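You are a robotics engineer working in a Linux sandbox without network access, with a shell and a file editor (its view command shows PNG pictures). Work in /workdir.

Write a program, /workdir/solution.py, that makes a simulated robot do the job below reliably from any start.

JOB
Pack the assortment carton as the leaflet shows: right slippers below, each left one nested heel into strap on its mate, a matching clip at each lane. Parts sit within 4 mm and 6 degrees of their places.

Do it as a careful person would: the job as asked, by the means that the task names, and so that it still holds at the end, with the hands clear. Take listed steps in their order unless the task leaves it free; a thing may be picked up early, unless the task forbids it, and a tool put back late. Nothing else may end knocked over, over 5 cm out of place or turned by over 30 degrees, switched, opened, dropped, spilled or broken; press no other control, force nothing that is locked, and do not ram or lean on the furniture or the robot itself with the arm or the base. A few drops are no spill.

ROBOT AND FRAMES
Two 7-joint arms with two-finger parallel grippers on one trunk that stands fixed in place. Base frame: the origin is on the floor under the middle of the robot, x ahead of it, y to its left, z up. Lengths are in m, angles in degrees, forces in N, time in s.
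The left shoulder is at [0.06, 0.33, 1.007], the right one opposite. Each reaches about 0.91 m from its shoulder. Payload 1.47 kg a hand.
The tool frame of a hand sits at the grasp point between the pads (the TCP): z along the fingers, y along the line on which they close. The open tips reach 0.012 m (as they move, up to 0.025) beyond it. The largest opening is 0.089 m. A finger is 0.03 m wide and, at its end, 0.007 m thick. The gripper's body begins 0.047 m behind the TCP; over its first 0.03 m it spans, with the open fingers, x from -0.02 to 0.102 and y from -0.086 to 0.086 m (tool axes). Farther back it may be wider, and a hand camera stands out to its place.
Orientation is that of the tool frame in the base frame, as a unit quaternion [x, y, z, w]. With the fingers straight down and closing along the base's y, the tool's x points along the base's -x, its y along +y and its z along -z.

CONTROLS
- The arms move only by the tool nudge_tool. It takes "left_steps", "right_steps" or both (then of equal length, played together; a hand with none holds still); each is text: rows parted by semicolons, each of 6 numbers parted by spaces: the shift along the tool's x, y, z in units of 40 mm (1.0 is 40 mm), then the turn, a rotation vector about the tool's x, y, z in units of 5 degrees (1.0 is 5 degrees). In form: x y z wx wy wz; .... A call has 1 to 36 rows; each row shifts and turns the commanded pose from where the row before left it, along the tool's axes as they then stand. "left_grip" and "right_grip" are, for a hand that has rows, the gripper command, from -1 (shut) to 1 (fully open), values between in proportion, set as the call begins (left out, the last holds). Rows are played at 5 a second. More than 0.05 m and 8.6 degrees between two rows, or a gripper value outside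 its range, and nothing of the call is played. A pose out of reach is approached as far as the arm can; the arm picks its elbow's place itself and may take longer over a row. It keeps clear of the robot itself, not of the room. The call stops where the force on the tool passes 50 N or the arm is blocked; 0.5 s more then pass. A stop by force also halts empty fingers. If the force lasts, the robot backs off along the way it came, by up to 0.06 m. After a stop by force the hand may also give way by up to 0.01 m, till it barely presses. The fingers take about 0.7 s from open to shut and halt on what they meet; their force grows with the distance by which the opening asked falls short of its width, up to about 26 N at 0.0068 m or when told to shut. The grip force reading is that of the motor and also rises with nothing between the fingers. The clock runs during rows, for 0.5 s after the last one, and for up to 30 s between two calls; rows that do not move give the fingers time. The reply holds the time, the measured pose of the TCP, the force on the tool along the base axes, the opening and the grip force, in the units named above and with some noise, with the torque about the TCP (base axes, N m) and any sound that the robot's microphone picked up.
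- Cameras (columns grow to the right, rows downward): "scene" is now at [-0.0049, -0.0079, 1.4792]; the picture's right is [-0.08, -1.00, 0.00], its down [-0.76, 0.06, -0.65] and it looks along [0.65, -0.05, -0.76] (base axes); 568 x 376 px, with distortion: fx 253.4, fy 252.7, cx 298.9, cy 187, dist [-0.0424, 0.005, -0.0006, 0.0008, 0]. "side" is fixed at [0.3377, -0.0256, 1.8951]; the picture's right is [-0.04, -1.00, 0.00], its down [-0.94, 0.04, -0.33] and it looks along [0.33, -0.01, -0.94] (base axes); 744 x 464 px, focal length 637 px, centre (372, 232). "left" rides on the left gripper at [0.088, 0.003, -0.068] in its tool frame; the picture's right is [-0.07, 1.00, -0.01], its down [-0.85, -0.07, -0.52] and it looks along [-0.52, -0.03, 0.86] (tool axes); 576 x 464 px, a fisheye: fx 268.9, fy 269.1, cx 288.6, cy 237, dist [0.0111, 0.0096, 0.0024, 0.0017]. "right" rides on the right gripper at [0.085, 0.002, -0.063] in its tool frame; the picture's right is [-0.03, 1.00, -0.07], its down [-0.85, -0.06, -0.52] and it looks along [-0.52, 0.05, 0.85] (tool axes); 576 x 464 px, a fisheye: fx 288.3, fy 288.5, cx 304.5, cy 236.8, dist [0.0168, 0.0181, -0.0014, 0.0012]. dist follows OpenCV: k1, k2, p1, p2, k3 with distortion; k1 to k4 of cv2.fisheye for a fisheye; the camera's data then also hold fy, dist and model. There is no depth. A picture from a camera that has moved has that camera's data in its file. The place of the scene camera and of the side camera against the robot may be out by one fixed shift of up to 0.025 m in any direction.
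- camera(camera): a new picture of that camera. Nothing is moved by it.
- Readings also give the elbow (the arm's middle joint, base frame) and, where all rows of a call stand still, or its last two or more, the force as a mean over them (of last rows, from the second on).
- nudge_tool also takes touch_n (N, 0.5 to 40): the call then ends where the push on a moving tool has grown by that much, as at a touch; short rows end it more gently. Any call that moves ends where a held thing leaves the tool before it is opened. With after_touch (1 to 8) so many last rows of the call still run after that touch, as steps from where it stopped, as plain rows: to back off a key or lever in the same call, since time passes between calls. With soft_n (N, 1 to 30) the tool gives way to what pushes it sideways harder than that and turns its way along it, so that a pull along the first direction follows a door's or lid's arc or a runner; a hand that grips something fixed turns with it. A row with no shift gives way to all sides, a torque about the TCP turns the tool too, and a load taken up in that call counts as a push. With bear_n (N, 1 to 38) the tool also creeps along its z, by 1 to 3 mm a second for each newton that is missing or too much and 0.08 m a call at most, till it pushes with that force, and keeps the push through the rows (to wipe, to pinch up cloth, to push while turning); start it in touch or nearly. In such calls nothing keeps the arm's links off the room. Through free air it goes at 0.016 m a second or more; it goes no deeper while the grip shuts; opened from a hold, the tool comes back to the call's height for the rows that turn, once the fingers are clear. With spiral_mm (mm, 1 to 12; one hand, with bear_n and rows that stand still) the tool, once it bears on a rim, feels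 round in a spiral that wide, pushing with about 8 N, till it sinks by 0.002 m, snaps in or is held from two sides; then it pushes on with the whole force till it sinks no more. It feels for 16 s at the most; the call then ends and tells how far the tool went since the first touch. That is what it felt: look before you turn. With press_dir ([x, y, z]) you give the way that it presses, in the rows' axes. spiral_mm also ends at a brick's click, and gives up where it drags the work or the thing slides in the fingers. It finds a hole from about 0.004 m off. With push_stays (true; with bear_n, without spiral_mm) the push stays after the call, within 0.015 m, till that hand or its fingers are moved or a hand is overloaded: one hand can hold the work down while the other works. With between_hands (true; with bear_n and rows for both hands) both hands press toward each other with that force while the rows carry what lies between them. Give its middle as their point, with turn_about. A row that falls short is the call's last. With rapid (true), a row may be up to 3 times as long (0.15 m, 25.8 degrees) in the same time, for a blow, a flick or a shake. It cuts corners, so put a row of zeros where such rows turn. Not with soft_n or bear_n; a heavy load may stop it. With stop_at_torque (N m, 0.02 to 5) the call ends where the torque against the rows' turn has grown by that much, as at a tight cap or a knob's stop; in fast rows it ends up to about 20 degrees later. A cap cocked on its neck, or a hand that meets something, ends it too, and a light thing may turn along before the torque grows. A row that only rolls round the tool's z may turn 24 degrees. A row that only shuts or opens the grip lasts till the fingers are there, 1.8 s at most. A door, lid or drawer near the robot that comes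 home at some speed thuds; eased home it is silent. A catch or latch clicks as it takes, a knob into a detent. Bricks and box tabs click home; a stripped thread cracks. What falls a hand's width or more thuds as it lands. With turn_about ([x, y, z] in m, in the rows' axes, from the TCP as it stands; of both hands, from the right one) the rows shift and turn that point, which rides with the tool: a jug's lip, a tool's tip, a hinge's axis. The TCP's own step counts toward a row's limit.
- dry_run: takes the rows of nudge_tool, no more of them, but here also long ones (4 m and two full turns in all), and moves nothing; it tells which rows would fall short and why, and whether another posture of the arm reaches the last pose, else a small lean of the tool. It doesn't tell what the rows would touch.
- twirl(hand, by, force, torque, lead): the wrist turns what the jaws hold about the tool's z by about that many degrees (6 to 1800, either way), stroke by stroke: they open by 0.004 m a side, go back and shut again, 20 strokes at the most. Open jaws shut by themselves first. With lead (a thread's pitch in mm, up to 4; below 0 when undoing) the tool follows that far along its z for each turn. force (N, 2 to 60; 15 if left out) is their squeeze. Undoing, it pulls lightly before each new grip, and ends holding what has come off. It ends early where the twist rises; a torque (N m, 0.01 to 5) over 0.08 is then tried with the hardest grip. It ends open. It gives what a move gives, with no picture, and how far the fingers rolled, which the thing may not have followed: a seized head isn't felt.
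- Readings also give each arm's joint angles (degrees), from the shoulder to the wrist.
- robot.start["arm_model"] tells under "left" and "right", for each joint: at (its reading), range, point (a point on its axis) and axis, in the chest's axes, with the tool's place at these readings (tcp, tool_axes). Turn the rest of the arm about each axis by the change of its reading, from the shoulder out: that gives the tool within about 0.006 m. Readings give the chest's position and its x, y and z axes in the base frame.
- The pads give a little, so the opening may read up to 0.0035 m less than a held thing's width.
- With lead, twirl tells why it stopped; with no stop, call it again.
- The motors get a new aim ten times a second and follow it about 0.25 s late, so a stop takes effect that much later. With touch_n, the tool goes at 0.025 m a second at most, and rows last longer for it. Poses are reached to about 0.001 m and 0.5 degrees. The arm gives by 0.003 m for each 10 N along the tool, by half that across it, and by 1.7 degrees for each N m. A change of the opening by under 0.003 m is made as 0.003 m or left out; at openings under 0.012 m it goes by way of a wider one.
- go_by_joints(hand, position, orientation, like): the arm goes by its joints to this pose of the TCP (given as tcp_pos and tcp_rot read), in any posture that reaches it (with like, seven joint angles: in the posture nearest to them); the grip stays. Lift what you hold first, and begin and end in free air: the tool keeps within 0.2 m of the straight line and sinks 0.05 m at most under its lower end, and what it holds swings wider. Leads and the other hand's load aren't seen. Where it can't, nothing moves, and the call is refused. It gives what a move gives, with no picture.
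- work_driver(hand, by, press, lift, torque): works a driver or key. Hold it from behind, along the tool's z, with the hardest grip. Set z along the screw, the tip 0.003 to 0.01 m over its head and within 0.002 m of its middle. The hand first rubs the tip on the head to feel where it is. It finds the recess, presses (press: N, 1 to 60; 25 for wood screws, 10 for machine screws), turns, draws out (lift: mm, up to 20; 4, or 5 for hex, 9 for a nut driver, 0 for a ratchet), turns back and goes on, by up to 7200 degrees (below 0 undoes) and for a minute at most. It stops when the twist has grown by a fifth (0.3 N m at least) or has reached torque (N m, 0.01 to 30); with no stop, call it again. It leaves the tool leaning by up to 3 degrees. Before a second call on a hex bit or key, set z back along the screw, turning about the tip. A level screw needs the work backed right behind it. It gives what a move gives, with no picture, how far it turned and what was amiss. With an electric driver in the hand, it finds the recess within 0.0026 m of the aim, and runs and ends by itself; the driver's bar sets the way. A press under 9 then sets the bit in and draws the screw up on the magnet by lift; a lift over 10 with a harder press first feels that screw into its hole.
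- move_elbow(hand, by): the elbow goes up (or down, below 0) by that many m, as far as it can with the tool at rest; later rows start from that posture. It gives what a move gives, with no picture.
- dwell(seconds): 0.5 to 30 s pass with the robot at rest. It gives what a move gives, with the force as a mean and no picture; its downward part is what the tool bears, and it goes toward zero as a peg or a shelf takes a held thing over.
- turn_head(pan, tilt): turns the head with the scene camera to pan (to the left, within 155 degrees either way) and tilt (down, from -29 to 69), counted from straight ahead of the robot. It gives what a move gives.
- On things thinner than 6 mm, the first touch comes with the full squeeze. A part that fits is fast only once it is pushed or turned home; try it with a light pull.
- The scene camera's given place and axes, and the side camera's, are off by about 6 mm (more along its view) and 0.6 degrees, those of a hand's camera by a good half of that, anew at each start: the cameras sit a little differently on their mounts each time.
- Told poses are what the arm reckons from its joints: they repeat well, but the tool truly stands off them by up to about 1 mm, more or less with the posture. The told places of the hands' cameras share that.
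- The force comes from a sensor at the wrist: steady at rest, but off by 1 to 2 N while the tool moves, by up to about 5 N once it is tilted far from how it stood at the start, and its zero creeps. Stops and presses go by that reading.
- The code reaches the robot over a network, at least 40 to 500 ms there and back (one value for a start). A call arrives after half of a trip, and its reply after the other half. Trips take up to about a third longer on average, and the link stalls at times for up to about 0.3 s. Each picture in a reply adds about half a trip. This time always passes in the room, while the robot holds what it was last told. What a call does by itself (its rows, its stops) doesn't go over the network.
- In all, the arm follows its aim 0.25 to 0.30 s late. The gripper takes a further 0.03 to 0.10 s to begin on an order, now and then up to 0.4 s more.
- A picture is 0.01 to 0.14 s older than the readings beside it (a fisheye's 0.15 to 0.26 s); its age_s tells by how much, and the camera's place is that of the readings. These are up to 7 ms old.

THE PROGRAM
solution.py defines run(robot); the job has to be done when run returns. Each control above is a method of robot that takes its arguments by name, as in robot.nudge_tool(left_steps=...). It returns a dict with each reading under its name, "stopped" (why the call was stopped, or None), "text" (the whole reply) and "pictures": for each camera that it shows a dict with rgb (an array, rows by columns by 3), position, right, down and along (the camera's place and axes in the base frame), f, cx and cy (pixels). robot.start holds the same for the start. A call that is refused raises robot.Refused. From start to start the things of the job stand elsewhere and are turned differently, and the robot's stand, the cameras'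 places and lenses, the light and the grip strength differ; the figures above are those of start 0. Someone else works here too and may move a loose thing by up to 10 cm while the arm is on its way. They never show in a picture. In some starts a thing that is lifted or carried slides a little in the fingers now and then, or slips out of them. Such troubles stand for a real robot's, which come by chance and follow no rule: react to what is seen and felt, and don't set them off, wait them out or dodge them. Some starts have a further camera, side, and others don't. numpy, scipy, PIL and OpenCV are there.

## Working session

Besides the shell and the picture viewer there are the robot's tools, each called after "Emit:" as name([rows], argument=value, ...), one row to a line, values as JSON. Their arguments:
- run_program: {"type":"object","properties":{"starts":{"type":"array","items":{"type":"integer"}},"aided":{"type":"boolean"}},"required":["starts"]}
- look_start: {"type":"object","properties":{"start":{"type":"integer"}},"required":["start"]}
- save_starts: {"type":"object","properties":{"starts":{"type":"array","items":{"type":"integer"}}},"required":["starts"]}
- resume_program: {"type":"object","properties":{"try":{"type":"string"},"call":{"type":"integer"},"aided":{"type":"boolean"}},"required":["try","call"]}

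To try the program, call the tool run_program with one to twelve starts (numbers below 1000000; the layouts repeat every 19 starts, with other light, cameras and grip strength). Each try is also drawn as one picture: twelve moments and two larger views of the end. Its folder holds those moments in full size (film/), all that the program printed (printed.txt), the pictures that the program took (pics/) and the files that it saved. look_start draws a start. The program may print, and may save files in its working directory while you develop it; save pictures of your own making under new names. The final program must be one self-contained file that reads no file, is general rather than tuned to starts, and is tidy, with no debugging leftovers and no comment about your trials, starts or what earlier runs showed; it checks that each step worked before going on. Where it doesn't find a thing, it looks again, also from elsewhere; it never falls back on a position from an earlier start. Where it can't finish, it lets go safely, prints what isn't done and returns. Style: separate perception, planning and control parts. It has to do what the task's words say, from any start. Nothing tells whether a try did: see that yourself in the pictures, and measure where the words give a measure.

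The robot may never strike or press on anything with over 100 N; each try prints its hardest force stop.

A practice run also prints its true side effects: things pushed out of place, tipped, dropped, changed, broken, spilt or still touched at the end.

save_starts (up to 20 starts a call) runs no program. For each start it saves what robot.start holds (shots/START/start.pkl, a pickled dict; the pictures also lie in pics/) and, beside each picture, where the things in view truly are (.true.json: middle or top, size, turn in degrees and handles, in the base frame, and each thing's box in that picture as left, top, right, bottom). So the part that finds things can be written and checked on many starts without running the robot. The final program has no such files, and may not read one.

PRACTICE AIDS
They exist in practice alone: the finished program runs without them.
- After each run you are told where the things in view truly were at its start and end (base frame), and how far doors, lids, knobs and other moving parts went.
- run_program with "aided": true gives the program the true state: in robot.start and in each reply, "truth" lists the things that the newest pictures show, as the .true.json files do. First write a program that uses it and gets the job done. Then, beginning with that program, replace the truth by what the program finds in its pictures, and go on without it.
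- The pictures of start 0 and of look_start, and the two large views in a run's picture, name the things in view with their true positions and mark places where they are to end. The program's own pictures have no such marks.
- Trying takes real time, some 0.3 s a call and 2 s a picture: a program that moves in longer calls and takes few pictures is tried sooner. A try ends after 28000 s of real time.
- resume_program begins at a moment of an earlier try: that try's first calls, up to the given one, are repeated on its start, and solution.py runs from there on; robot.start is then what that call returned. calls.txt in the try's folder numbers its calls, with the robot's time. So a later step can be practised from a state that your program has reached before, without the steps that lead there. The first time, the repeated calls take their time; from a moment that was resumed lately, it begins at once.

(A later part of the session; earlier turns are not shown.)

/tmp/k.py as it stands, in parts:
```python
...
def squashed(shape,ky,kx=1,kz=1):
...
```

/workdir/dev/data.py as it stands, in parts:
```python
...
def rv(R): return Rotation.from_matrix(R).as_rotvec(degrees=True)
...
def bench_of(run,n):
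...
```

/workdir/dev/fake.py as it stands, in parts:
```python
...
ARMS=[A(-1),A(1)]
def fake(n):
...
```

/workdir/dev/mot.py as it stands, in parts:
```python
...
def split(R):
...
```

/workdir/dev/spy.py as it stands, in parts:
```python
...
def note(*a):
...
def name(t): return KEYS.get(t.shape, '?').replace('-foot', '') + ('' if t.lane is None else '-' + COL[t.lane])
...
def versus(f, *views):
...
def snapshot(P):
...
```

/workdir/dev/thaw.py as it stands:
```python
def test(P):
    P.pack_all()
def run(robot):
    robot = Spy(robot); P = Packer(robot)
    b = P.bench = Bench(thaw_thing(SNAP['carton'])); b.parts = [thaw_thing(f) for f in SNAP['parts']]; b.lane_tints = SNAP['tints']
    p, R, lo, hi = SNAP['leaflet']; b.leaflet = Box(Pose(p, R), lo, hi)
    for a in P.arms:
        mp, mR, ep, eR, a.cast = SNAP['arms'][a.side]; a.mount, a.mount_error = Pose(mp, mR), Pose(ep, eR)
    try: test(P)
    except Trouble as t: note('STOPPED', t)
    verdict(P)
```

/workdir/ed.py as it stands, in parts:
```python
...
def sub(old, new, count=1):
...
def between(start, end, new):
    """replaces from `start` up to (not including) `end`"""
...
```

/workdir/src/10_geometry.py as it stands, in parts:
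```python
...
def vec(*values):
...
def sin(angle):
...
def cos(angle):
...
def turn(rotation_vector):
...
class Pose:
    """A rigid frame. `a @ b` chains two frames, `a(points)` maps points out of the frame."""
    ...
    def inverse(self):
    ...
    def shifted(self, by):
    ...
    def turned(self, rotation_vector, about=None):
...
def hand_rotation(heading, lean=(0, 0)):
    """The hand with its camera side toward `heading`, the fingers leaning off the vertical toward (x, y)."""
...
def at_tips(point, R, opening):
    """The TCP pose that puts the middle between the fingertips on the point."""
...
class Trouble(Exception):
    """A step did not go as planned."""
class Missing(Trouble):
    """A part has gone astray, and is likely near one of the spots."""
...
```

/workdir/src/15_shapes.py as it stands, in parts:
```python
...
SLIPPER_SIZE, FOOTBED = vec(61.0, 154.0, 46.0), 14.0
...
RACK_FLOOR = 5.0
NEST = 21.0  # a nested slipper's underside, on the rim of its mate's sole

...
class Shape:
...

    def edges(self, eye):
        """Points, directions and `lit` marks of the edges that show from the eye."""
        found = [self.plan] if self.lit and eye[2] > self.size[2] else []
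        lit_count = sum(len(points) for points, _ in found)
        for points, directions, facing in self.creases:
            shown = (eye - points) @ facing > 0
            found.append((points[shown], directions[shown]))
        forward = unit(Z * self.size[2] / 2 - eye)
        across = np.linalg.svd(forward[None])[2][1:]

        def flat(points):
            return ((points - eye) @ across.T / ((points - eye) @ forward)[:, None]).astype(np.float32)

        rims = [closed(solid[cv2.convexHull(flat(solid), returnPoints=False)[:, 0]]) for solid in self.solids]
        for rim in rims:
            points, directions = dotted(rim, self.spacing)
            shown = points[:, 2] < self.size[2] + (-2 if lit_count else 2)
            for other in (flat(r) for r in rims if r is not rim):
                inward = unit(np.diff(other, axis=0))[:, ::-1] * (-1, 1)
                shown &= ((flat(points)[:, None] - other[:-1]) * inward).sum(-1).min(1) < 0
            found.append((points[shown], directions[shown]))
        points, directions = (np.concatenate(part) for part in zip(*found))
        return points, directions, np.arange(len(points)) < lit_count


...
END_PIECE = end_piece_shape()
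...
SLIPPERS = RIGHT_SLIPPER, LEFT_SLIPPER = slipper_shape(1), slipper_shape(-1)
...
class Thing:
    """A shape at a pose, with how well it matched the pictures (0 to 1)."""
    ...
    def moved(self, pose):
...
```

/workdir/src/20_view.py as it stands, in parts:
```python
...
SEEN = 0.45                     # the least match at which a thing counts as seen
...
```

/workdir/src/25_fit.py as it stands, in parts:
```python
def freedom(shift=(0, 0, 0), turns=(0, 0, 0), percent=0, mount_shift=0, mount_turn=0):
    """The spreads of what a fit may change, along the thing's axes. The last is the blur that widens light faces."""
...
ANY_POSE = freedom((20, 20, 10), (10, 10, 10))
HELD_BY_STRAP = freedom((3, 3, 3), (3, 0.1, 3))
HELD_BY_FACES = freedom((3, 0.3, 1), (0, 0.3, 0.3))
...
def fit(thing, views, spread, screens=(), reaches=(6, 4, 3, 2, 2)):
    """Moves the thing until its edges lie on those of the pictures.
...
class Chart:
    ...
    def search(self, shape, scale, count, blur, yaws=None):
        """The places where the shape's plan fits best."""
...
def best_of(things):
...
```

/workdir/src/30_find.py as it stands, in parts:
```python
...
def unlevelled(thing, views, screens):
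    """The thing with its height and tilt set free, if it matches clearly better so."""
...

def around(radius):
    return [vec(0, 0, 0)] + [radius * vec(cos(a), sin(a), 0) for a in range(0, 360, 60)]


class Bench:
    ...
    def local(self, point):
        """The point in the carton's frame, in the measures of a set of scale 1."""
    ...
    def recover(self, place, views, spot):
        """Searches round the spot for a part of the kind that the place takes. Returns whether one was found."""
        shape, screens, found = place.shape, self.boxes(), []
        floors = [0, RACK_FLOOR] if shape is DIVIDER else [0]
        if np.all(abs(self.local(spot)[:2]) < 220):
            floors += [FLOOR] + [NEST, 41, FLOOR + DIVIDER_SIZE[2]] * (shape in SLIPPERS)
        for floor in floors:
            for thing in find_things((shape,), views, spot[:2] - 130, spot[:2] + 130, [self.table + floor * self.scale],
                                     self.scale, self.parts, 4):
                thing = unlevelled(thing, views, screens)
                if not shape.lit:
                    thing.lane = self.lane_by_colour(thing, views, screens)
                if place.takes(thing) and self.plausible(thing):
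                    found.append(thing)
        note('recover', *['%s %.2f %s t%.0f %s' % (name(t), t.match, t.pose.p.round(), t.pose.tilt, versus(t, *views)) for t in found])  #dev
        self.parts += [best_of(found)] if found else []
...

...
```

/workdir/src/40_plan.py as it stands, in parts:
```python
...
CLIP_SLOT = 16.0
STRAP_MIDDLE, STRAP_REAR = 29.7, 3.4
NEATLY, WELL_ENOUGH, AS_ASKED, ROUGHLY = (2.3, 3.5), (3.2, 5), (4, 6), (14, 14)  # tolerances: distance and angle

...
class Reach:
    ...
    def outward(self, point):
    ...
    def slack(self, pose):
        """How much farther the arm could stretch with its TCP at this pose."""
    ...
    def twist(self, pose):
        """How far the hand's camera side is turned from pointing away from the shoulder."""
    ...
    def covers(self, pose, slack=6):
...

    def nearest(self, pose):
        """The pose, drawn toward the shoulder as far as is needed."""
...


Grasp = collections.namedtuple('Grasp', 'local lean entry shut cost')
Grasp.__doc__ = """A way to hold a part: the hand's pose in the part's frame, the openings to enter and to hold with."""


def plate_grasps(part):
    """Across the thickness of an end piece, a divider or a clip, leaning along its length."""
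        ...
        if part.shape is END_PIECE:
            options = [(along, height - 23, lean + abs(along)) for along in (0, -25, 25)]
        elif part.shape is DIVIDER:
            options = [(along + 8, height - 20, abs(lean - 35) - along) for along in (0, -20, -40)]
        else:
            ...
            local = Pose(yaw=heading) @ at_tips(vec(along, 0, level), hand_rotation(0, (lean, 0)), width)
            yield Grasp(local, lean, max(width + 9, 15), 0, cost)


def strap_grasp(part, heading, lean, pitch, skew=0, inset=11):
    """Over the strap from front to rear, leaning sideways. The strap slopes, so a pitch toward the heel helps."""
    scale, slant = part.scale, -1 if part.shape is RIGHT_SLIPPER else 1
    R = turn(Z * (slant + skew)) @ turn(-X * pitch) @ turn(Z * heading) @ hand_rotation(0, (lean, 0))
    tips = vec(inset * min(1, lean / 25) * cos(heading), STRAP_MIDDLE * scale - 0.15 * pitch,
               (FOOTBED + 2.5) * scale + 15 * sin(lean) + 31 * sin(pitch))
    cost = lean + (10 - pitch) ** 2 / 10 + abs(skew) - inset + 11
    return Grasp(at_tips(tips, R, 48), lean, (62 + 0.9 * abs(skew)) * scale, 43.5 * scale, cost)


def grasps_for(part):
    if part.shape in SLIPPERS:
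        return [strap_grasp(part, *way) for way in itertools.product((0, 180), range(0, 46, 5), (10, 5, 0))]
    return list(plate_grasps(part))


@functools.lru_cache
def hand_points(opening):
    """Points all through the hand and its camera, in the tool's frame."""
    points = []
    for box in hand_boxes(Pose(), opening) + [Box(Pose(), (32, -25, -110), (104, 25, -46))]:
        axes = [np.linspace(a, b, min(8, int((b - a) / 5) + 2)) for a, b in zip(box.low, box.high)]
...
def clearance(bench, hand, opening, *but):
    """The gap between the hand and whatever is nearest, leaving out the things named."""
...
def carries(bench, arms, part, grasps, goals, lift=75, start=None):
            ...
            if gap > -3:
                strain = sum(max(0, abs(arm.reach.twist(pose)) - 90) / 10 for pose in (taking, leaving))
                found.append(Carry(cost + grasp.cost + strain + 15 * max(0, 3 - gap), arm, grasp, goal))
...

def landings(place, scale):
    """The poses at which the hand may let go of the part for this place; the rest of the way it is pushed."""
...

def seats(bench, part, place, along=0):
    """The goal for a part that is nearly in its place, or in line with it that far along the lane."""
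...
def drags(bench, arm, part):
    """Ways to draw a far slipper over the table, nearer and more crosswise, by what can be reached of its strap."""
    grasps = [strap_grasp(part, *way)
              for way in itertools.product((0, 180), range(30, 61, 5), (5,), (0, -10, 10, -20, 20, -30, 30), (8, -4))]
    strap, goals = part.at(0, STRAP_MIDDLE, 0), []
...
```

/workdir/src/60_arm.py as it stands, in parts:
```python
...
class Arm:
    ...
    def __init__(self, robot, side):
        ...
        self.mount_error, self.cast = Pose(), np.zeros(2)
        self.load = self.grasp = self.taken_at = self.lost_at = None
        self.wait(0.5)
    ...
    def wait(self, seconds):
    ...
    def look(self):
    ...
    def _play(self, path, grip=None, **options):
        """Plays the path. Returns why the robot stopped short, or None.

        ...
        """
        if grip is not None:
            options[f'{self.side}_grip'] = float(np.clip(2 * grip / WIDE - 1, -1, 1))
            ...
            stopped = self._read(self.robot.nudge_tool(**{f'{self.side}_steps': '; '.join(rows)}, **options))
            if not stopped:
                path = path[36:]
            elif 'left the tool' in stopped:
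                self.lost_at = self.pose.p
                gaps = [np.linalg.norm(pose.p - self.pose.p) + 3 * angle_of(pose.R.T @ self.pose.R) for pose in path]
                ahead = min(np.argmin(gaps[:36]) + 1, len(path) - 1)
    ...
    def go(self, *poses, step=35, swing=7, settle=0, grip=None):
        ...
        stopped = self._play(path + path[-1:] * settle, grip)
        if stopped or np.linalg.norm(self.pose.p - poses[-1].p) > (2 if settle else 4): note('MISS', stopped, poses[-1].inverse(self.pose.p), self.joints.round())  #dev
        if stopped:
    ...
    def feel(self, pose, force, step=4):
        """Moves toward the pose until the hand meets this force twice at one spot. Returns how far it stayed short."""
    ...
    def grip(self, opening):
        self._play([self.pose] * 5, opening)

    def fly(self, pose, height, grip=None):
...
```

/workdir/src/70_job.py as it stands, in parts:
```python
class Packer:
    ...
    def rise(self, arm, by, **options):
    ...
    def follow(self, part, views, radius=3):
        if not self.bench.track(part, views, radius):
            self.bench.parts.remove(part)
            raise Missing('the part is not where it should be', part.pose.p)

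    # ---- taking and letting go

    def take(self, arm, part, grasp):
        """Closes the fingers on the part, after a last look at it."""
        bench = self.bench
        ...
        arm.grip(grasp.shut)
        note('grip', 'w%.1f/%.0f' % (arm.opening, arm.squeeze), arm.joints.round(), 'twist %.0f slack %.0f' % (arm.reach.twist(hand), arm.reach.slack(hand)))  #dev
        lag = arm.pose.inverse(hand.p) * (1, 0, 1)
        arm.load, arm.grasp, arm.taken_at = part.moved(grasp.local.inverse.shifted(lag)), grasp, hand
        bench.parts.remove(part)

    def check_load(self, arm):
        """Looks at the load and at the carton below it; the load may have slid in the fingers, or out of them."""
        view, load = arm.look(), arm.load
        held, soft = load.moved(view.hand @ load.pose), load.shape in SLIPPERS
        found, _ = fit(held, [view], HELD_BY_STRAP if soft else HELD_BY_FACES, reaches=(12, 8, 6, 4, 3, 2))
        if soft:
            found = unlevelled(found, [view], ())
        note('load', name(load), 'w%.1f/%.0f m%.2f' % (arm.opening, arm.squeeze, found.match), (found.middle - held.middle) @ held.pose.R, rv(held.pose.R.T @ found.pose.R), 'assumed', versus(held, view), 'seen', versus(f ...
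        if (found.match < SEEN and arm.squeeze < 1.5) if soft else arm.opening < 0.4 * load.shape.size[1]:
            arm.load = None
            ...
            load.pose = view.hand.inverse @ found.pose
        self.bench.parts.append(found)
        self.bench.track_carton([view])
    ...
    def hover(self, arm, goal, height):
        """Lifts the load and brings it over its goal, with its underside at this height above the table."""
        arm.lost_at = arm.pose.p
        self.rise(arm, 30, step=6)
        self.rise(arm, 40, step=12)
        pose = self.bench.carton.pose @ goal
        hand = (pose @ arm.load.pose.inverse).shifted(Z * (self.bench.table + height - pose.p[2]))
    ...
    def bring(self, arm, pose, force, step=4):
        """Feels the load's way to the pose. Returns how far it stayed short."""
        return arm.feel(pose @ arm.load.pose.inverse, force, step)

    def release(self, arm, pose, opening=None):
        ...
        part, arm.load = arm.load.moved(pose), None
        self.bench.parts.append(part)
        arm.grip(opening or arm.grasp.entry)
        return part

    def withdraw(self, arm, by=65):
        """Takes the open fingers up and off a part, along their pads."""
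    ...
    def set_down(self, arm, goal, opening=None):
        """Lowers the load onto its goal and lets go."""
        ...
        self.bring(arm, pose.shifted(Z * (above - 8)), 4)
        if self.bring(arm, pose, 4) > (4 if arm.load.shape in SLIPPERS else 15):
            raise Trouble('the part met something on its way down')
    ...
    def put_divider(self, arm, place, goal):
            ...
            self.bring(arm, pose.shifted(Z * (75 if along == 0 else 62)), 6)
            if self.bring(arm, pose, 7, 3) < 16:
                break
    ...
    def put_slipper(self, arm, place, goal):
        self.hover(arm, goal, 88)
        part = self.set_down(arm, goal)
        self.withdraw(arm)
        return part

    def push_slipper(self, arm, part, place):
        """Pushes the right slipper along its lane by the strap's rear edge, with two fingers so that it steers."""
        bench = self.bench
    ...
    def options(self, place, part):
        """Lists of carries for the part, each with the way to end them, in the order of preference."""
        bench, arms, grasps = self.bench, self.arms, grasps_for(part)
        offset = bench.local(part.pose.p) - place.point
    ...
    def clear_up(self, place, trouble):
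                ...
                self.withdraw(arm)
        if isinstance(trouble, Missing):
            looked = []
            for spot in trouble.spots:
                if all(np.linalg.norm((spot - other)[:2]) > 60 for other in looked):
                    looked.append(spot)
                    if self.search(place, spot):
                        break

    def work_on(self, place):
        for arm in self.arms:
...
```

View /workdir/v/a.png

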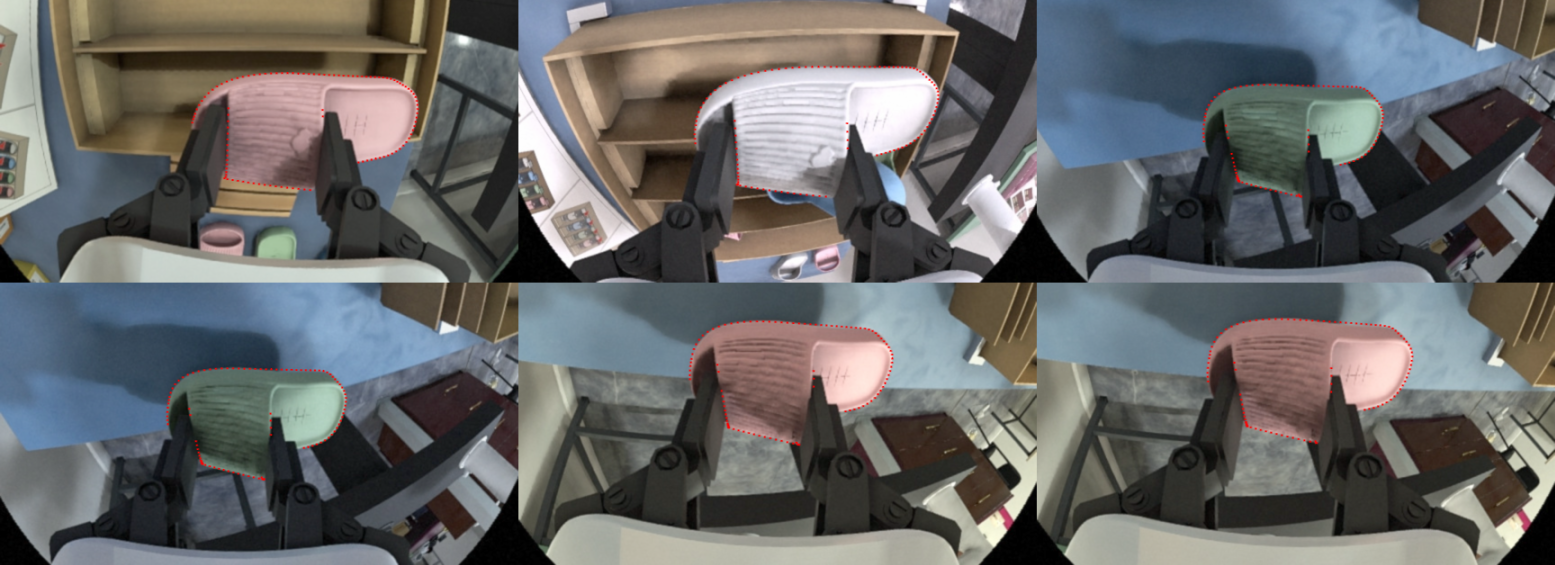

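```bash
cd /workdir
cat > /tmp/e.py <<'E'
from ed import *
sub("""NEST = 21.0 ""","""STRAP_REAR, STRAP_MIDDLE, STRAP_LENGTH = 3.4, 29.7, 52.5
NEST = 21.0 """)
sub("STRAP_MIDDLE, STRAP_REAR = 29.7, 3.4\n","")
sub("""    def edges(self, eye):""","""    def squashed(self, share):
        \"\"\"The shape as it looks when the fingers squeeze its strap to that share of its length.\"\"\"
        def squash(points):
            return points + (share - 1) * Y * (points - STRAP_MIDDLE)
        shape = copy.copy(self)
        shape.solids = [squash(points) for points in self.solids]
        shape.creases = [(squash(points), *rest) for points, *rest in self.creases]
        return shape

    def edges(self, eye):""")
sub("HELD_BY_STRAP = freedom((3, 3, 3), (3, 0.1, 3))","HELD_BY_STRAP = freedom((2, 1, 1), (3, 0.3, 2))")
sub("""def around(radius):""","""def fit_held(thing, view):
    \"\"\"The thing in the fingers, where it is seen to be.\"\"\"
    if thing.shape not in SLIPPERS:
        return fit(thing, [view], HELD_BY_FACES, reaches=(12, 8, 6, 4, 3, 2))[0]
    fits = []
    for extra in (0, -0.015, 0.015):
        shape = thing.shape.squashed(min(1, view.opening / thing.scale / STRAP_LENGTH) + extra)
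        fits.append(fit(Thing(shape, thing.pose, thing.scale), [view], HELD_BY_STRAP, reaches=(12, 8, 6, 4, 3, 2))[0])
    best = unlevelled(best_of(fits), [view], ())
    found = thing.moved(best.pose)
    found.match = best.match
    return found


def around(radius):""")
# grasps
sub("options = [(along, height - 23, lean + abs(along)) for along in (0, -25, 25)]","options = [(along, height - 28, lean + abs(along)) for along in (0, -25, 25)]")
sub("options = [(along + 8, height - 20, abs(lean - 35) - along) for along in (0, -20, -40)]",
    "options = [(along + 5, height - depth, abs(lean - 20) - along + 25 - depth)\n                       for along in (0, -20, -40) for depth in (25, 20)]")
sub("Grasp = collections.namedtuple('Grasp', 'local lean entry shut cost')","Grasp = collections.namedtuple('Grasp', 'local lean entry widths cost')")
sub("the hand's pose in the part's frame, the openings to enter and to hold with.","the hand's pose in its frame, the opening to enter with, and those that hold it.")
sub("yield Grasp(local, lean, max(width + 9, 15), 0, cost)","yield Grasp(local, lean, max(width + 9, 15), (0.4 * width, width + 3), cost)")
sub("cost = lean + (10 - pitch) ** 2 / 10 + abs(skew) - inset + 11","cost = lean + (13 - pitch) ** 2 / 6 + abs(skew) - inset + 11")
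sub("(62 + 0.9 * abs(skew)) * scale, 43.5 * scale, cost)","(62 + 0.9 * abs(skew)) * scale, (20, 48), cost)")
sub("range(0, 46, 5), (10, 5, 0))]","range(0, 46, 5), (13, 9, 5))]")
sub("""    def nearest(self, pose):""","""    def strain(self, pose):
        return max(0, abs(self.twist(pose)) - 90) / 10 + max(0, 20 - self.slack(pose)) / 4

    def eased(self, pose):
        \"\"\"The pose, leaning outward by a few degrees if the arm can't quite reach it.\"\"\"
        for _ in range(12):
            if self.slack(pose) > 3:
                break
            pose = pose.turned(np.cross(self.outward(pose.p), Z) / 2)
        return pose

    def nearest(self, pose):""")
sub("strain = sum(max(0, abs(arm.reach.twist(pose)) - 90) / 10 for pose in (taking, leaving))","strain = arm.reach.strain(taking) + arm.reach.strain(leaving)")
sub("""        self._play([self.pose] * 5, opening)
""","""        \"\"\"Opens or shuts the fingers until they are there or squeeze something.\"\"\"
        for _ in range(3):
            self._play([self.pose] * 5, opening)
            if abs(self.opening - opening) < 3 or self.opening > opening and self.squeeze > 8:
                break
""")
between("""        if part.shape in SLIPPERS:
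            arm.grip(grasp.shut + 10)""","        note('grip'","""        if part.shape in SLIPPERS:
            arm.grip(STRAP_LENGTH * bench.scale)
        arm.grip(0)
""")
sub("""        lag = arm.pose.inverse(hand.p) * (1, 0, 1)
        arm.load, arm.grasp, arm.taken_at = part.moved(grasp.local.inverse.shifted(lag)), grasp, hand
        bench.parts.remove(part)
""","""        bench.parts.remove(part)
        if not grasp.widths[0] < arm.opening < grasp.widths[1]:
            arm.grip(grasp.entry)
            raise Missing('the fingers did not find the part', part.pose.p)
        lag = arm.pose.inverse(hand.p) * (1, 0, 1)
        arm.load, arm.grasp, arm.taken_at = part.moved(grasp.local.inverse.shifted(lag)), grasp, hand
""")
between("    def check_load(self, arm):","        self.bench.parts.append(found)","""    def check_load(self, arm):
        \"\"\"Looks at the load, which may have slid in the fingers, and at the carton below it.\"\"\"
        view, load = arm.look(), arm.load
        held = load.moved(view.hand @ load.pose)
        found = fit_held(held, view)
        note('load', name(load), 'w%.1f/%.0f m%.2f' % (arm.opening, arm.squeeze, found.match), (found.middle - held.middle) @ held.pose.R, rv(held.pose.R.T @ found.pose.R), 'assumed', versus(held, view), 'seen', versus(found, view), 'own t%.0f' % found.pose.tilt)  #dev
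        if load.shape in SLIPPERS and found.match > SEEN:
            load.pose = view.hand.inverse @ found.pose
""")
sub("        arm.lost_at = arm.pose.p\n        self.rise(arm, 30, step=6)\n        self.rise(arm, 40, step=12)\n","        self.rise(arm, 70, step=12)\n")
sub("return arm.feel(pose @ arm.load.pose.inverse, force, step)","return arm.feel(arm.reach.eased(pose @ arm.load.pose.inverse), force, step)")
sub("""        self.bench.parts.append(part)
        arm.grip(opening or arm.grasp.entry)""","""        self.bench.parts.append(part)
        if part.shape in SLIPPERS:
            arm.grip(0.9 * STRAP_LENGTH * part.scale)
        arm.grip(opening or arm.grasp.entry)""")
sub("(4 if arm.load.shape in SLIPPERS else 15)","(10 if arm.load.shape in SLIPPERS else 35)")
sub("if self.bring(arm, pose, 7, 3) < 16:","if self.bring(arm, pose, 7, 3) < 33:")
# a lost load ends the move at once
between('        """Plays the path. Returns why','        if grip is not None:','        """Plays the path. Returns why the robot stopped short, or None."""\n')
sub("""            if not stopped:
                path = path[36:]
            elif 'left the tool' in stopped:
                self.lost_at = self.pose.p
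""","""            slid = stopped and 'left the tool' in stopped
            if slid:
                self.wait(0.5)
            if self.load and self.opening < self.grasp.widths[0]:
                spot, self.load = self.pose(self.load.middle), None
                raise Missing('the part has slipped out of the fingers', spot)
            if not stopped:
                path = path[36:]
            elif slid:
""")
sub("self.load = self.grasp = self.taken_at = self.lost_at = None","self.load = self.grasp = self.taken_at = None")
sub("np.linalg.norm(self.pose.p - poses[-1].p) > (2 if settle else 4)","np.linalg.norm(self.pose.p - poses[-1].p) > (4 if settle else 6)")
# recovery: for now only what stands upright
sub("""                thing = unlevelled(thing, views, screens)
                if not shape.lit:
""","""                if not shape.lit:
                    thing = unlevelled(thing, views, screens)
""")
between("        if isinstance(trouble, Missing):","    def work_on","""        if isinstance(trouble, Missing):
            snapshot(self)  #dev
            if not self.search(place, trouble.spots[0]):
                raise Trouble('lost')

""")
E
python /tmp/e.py 2>&1 || PYTHONPATH=/workdir python /tmp/e.py; ./build dev; cd dev; time (python fake.py 0 1 2 3 4 5 6 7 8 9 > /tmp/f1 & python fake.py 10 11 12 13 14 15 16 17 18 > /tmp/f2; wait); cat /tmp/f1 /tmp/f2 | cut -c1-250
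```

```text
1654 solution.py
0 | 1.000 | s | right-green l10 c77
1 | 0.983 | s | drag right-green l45 e69 c70 [-41.  -5.] 41 | drag right-green l30 e69 c101 [-60.   4.] 0 | drag right-green l30 e69 c101 [-60.   4.] 0 | drag right-green l30 e69 c101 [-60.   4.] 0 | NONE right-green[652. 266.] y-3 | s
2 | 1.028 | s | NONE right-white[ 925. -391.] y-33 | s
3 | 0.983 | s | s | right-blue l45 c62
4 | 0.986 | s | right-green l25 c74 | s | right-blue l45 c85
5 | 1.003 | s | drag right-blue l35 e62 c71 [-36.   1.] 7 | s | right-blue l25 c85
6 | 1.007 | drag right-pink l30 e62 c43 [-49.  -0.] 20 | drag right-pink l30 e62 c43 [-60.   2.] 0 | drag right-pink l30 e62 c43 [-60.   2.] 0 | s | right-pink l30 c105 | s | drag right-blue l55 e62 c90 [-24.   9.] -29 | s | s | s
7 | 1.024 | s | right-pink l35 c70 | s | s | s
8 | 1.024 | s | right-green l40 c83 | s
9 | 0.983 | s | s | right-green l30 c96 | s | s
10 | 0.993 | drag right-green l40 e61 c55 [-63.   6.] -5 | s | right-green l25 c84 | s | s
11 | 0.972 | s | right-green l35 c75 | drag right-blue l50 e69 c89 [-47.   2.] 27 | s | s
12 | 0.990 | s | s | s | s | clip-pink l50 c58
13 | 1.041 | s | drag right-white l55 e64 c70 [-48.   5.] 23 | s | s | s
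14 | 1.014 | s | right-green l30 c88 | s | s
15 | 1.045 | s | drag right-green l30 e64 c43 [-61.  -0.] -1 | drag right-green l30 e64 c43 [-60.  -0.] 0 | drag right-green l30 e64 c43 [-60.  -0.] 0 | drag right-green l30 e64 c43 [-60.  -0.] 0 | NONE right-green[359. 301.] y0 | s | s | left-white 
16 | 1.031 | s | right-green l35 c77 | s | s
17 | 0.990 | s | right-green l45 c79 | s | s | right-white l45 c55 | s
18 | 1.003 | s | drag right-green l30 e62 c43 [-65.  -1.] -8 | drag right-green l30 e62 c43 [-60.  -0.] 0 | drag right-green l30 e62 c43 [-60.  -0.] 0 | s | right-green l30 c103 | drag right-white l55 e89 c102 [-40.  -5.] 42 | s | s | left-white l45 
real	1m57.712s
user	3m32.793s
sys	0m0.094s
```

```bash
cd /workdir && cat > ats <<'E'
#!/usr/bin/env python
"""per place: the sequence of actions and resulting offsets"""
import glob, sys, re
for d in sorted(glob.glob('/workdir/runs/%s*' % sys.argv[1]), key=lambda d: int(d.split('start')[1])):
    out = []; cur = None
    for l in open(d + '/log.txt').read().split('\n'):
        w = l.split()
        if len(w) < 2 or '|' not in w[0]: continue
        if w[1] == '==':
            step = ''.join(x[:1] for x in w[2:] if x not in ('of', 'lane', 'slipper')).upper()
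            if not cur or cur[0] != step: cur = [step]; out.append(cur)
        if cur is None: continue
        if w[1] == 'carry': cur.append(w[3][:2])
        if w[1] == 'at': cur.append('(' + ','.join('%.0f' % float(x) if abs(float(x)) > 9 else '%.1f' % float(x) for k, x in enumerate(re.findall(r'-?[\d.]+', ' '.join(w[2:]))) if k != 2 or abs(float(x)) > 2) + ')')
        if w[1] == 'TROUBLE': cur.append('!')
    print(d.split('start')[-1], '; '.join(''.join(c) for c in out if re.match(sys.argv[2], c[0])))
E
chmod +x ats; ./ats 020 'R\d' | cut -c1-600; ./ats 020 'L\d' | cut -c1-600
```

```text
1 
2 R1pu!pu(-92,-77,57,92)pu!pu!sh(-76,1.5,0.2)(-1.0,-0.5,-0.6); R2pu(-59,0.4,-2.0)(0.2,-0.7,-0.4); R3pu(-48,2.0,-1.1)(0.3,-1.3,-0.2); R4shpu!pu(-92,148,57,93)pu(-58,-3.3,3.3)sh(-58,1.4,-0.4)(-1.1,-0.4,-0.6)
4 R1pu(-49,1.6,-2.5)(-1.3,0.5,0.9); R2pu!; R3pu!pu!pu(-27,83,57,-91)pu!; R4pu!pu!pu!pu(-49,-2.8,1.1)sh(-49,0.5,-0.2)(-4.3,-0.5,-0.5)(0.4,0.3,0.3)
19 R1pu!pu!pu(-92,-73,57,95)pu(-49,-1.8,1.7)(1.0,-1.4,0.6); R2pu(-93,-72,57,91)pu(-65,0.4,0.6)(0.4,-1.1,-0.2); R3pu(-49,2.2,-1.6)(0.6,-1.2,-0.4); R4pu(-49,-1.4,1.7)(0.3,-1.5,0.5); R2!!!!; R4!!!!
1 
2 L1ne(-2.5,0.4,-1.2)sh(2.6,1.0,-1.4)sh(1.3,0.5,-0.6); L2ne!ne!ne(-3.2,2.3,1.0)sh(0.2,1.0,-0.7); L3ne(-4.7,1.3,0.2)sh(1.6,0.2,-0.8); L4pu(40,71,40,-87)ne(-5.3,5.7,0.9)sh(1.0,-0.0,-0.9)
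4 L1ne(-5.8,5.1,2.5)sh(-1.1,2.6,-0.4)sh(0.3,0.1,0.3); L4ne!ne!ne!ne!
19 L1ne(-3.3,1.5,-1.1)sh(-0.6,0.5,0.1); L2ne(-6.7,6.4,2.9)sh(2.6,3.5,1.0)sh(6.6,1.9,0.1)sh(4.3,0.9,-1.6); L2ne!ne(-1.3,6.9,3.2)sh(2.0,2.6,2.8)sh(0.4,-0.7,-2.4)sh(7.8,-0.0,0.7); L3ne(-4.0,4.1,1.5)sh(0.7,0.1,-0.1); L4ne(-3.8,8.3,-9,4.0)sh(-0.2,6.3,4.2)ne(7.5,1.2,0.9)sh(4.6,-0.9,-1.6); L4ne!ne!ne!ne!
```

```bash
cd /workdir && cat > /tmp/e.py <<'E'
import sys; sys.path.insert(0,'/workdir')
from ed import *
sub("'local lean entry widths cost')","'local lean entry shut widths cost')")
between("Grasp.__doc__","def plate_grasps",'''Grasp.__doc__ = """A way to hold a part: the hand's pose in the part's frame, the openings to enter and to shut with,
and the range of openings at which the part is in the fingers."""


''')
sub("max(width + 9, 15), (0.4 * width, width + 3), cost)","max(width + 9, 15), 0, (0.4 * width, width + 3), cost)")
between("def strap_grasp(","@functools.lru_cache",'''def strap_grasp(part, heading, lean, pitch, skew=0, inset=11):
    """Over the strap from front to rear, leaning sideways.

    The strap slopes, so only fingers that are pitched toward the heel can squeeze it hard enough to lift it.
    """
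    scale, slant = part.scale, -1 if part.shape is RIGHT_SLIPPER else 1
    R = turn(Z * (slant + skew)) @ turn(-X * pitch) @ turn(Z * heading) @ hand_rotation(0, (lean, 0))
    tips = vec(inset * min(1, lean / 25) * cos(heading), STRAP_MIDDLE * scale - 0.15 * pitch,
               (FOOTBED + 2.5) * scale + 15 * sin(lean) + 31 * abs(sin(pitch)))
    cost = lean + (13 - pitch) ** 2 / 8 + abs(skew) - inset + 11
    return Grasp(at_tips(tips, R, 48), lean, (62 + 0.9 * abs(skew)) * scale, 0 if pitch > 0 else 45 * scale,
                 (20, 52 * scale), cost)


def grasps_for(part, pitches=(13, 9, 5)):
    if part.shape in SLIPPERS:
        return [strap_grasp(part, *way) for way in itertools.product((0, 180), range(0, 46, 5), pitches)]
    return list(plate_grasps(part))


''')
between("def landings(place, scale):","def seats(",'''def toe_up(pose, angle):
    """A slipper's pose, tipped about its heel."""
    return pose.turned(pose.R[:, 0] * angle, pose(-Y * 70))


def landings(place, scale):
    """The poses at which the hand may let go of the part for this place; the rest of the way it is pushed."""
    def pose(x, yaw=0):
        return Pose(vec(x, *place.point[1:]) * scale, yaw=place.yaw + yaw)
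    if place.shape is END_PIECE:
        return [(abs(place.point[0] - x) / 5 + (abs(place.yaw + skew) > 90), pose(x, skew))
                for x in range(-55, 40, 15) for skew in (-25, 25)]
    if place.shape is RIGHT_SLIPPER:
        return [(cost + angle, toe_up(pose(x), angle)) for cost, x in ((0, -20), (2, -30), (6, -38))
                for angle in (0, 4, 8)]
    return [(0, pose(place.point[0], yaw)) for yaw in range(0, 360, place.shape.period)]


''')
sub("""        part = self.set_down(arm, goal)
        self.withdraw(arm)
        return part

    def push_slipper""","""        part = self.set_down(arm, goal)
        part.pose = toe_up(part.pose, -goal.tilt)
        self.withdraw(arm)
        return part

    def push_slipper""")
sub("bench, arms, grasps = self.bench, self.arms, grasps_for(part)","bench, arms, grasps = self.bench, self.arms, grasps_for(part, (5, 0, -7, -14))")
sub("range(30, 61, 5), (5,), (0, -10, 10, -20, 20, -30, 30), (8, -4))]","range(30, 61, 5), (5, 0), range(-30, 31, 10), (8, -4))]")
sub("if abs(self.opening - opening) < 3 or self.opening > opening and self.squeeze > 8:","if abs(self.opening - opening) < 3.5 or self.opening > opening and self.squeeze > 8:")
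E
python /tmp/e.py; ./build dev; cd dev; time (python fake.py 0 1 2 3 4 5 6 7 8 9 > /tmp/f1 & python fake.py 10 11 12 13 14 15 16 17 18 > /tmp/f2; wait); cat /tmp/f1 /tmp/f2 | cut -c1-250
```

```text
1665 solution.py
0 | 1.000 | s
1 | 0.983 | drag right-green l45 e69 c67 [-41.  -5.] 41 | s
2 | 1.028 | NONE right-white[ 925. -391.] y-33 | s
3 | 0.983 | s | right-blue l45 c60
4 | 0.986 | s | s | right-blue l45 c68
5 | 1.003 | s | right-blue l40 c70
6 | 1.007 | s | drag right-blue l55 e62 c87 [-24.   9.] -29 | s | s | s
7 | 1.024 | s | s | s
8 | 1.024 | s | s
9 | 0.983 | s | s
10 | 0.993 | s | right-green l40 c71 | s | s
11 | 0.972 | s | drag right-blue l50 e69 c86 [-47.   2.] 27 | s | s
12 | 0.990 | s | s | s | s | clip-pink l50 c58
13 | 1.041 | s | drag right-white l55 e64 c67 [-48.   5.] 23 | s | s | s
14 | 1.014 | s | s | s
15 | 1.045 | s | s | left-white l45 c56
16 | 1.031 | s | s | s
17 | 0.990 | s | right-green l45 c69 | s | s | right-white l45 c54 | s
18 | 1.003 | drag right-white l55 e89 c99 [-40.  -5.] 42 | s | s | left-white l45 c58
real	4m57.316s
user	8m26.480s
sys	0m0.081s
```

```bash
cd /workdir/dev && grep -A8 -m1 "== right slipper of lane 4" ../runs/020_start2/log.txt | cut -c1-150; cat > /tmp/k.py <<'E'
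import sys; sys.path.insert(0,'/workdir/dev')
from fake import *
for b in (fake(2),bench_of('020_start2',376)):
    part=[p for p in b.parts if p.shape is RIGHT_SLIPPER and p.lane==3][0]; print(part.pose.p,part.pose.yaw,b.leaflet.pose.p)
    arm=ARMS[0]; R=[]
    for way in itertools.product((0, 180), range(30, 66, 5), (5, 0,-10), range(-30, 31, 10), (8, -4)):
        g=strap_grasp(part,*way); h=part.pose@g.local
        if arm.reach.covers(h): R.append((round(clearance(b,h,g.entry,part),1),round(arm.reach.slack(h)),way))
    print(sorted(R)[::-1][:5]); d=drags(b,arm,part); print(len(d))
E
python /tmp/k.py
```

```text
321|696 == right slipper of lane 4
321|696 carry right shift lean 60 gcost 86 cost 86 [217. -261. 0.] 4
322|706 MISS None [2.4 -1.7 0.1] [1. 68. -10. 48. -51. 9. 59.]
323|706 track right-white 0.84 [-1.7 1.9 0. ] t0 T[-0.1 -2. -0. ] y0.2 t0
327|716 grip w46.3/4 [2. 85. -18. 35. -50. 7. 68.] twist -9 slack 8
331|726 == right slipper of lane 4
331|726 carry right put_slipper lean 30 gcost 30 cost 33 [-62. -44. 63.] 0
333|735 track right-white 0.26 [5.2 -2.5 0. ] t0 T[10. -0.3 -0. ] y13.1 t0
333|735 TROUBLE the part is not where it should be
[ 925.  -391.   739.4] -33.0 [ 940.  -262.5  805.4]
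[(np.float64(-5.4), 18, (0, 55, -10, 30, -4)), (np.float64(-5.5), 19, (0, 60, -10, 30, -4)), (np.float64(-5.8), 18, (0, 55, -10, 20, -4)), (np.float64(-6.1), 8, (0, 55, -10, 20, 8)), (np.float64(-6.3), 8, (0, 55, 0, 30, 8))]
0
[ 656.9 -224.1  743.2] -93.09333369929044 [ 988.7 -203.5  797.6]
[(np.float64(5.0), 83, (0, 30, -10, 0, 8)), (np.float64(4.7), 6, (0, 30, 5, -10, 8)), (np.float64(3.9), 108, (0, 30, -10, 10, 8)), (np.float64(3.7), 46, (0, 30, 0, 0, 8)), (np.float64(1.8), 27, (0, 30, 5, 0, 8))]
3279
```

```bash
cd /workdir && cat > /tmp/e.py <<'E'
import sys; sys.path.insert(0,'/workdir')
from ed import *
sub("                raise Trouble('lost')\n","                self.mishaps[place] += 2\n")
sub("""            arm.grip(STRAP_LENGTH * bench.scale)
        arm.grip(0)
""","""            arm.grip(STRAP_LENGTH * bench.scale)
        arm.grip(grasp.shut)
""")
E
python /tmp/e.py; ./build dev
```

```text
1665 solution.py
```

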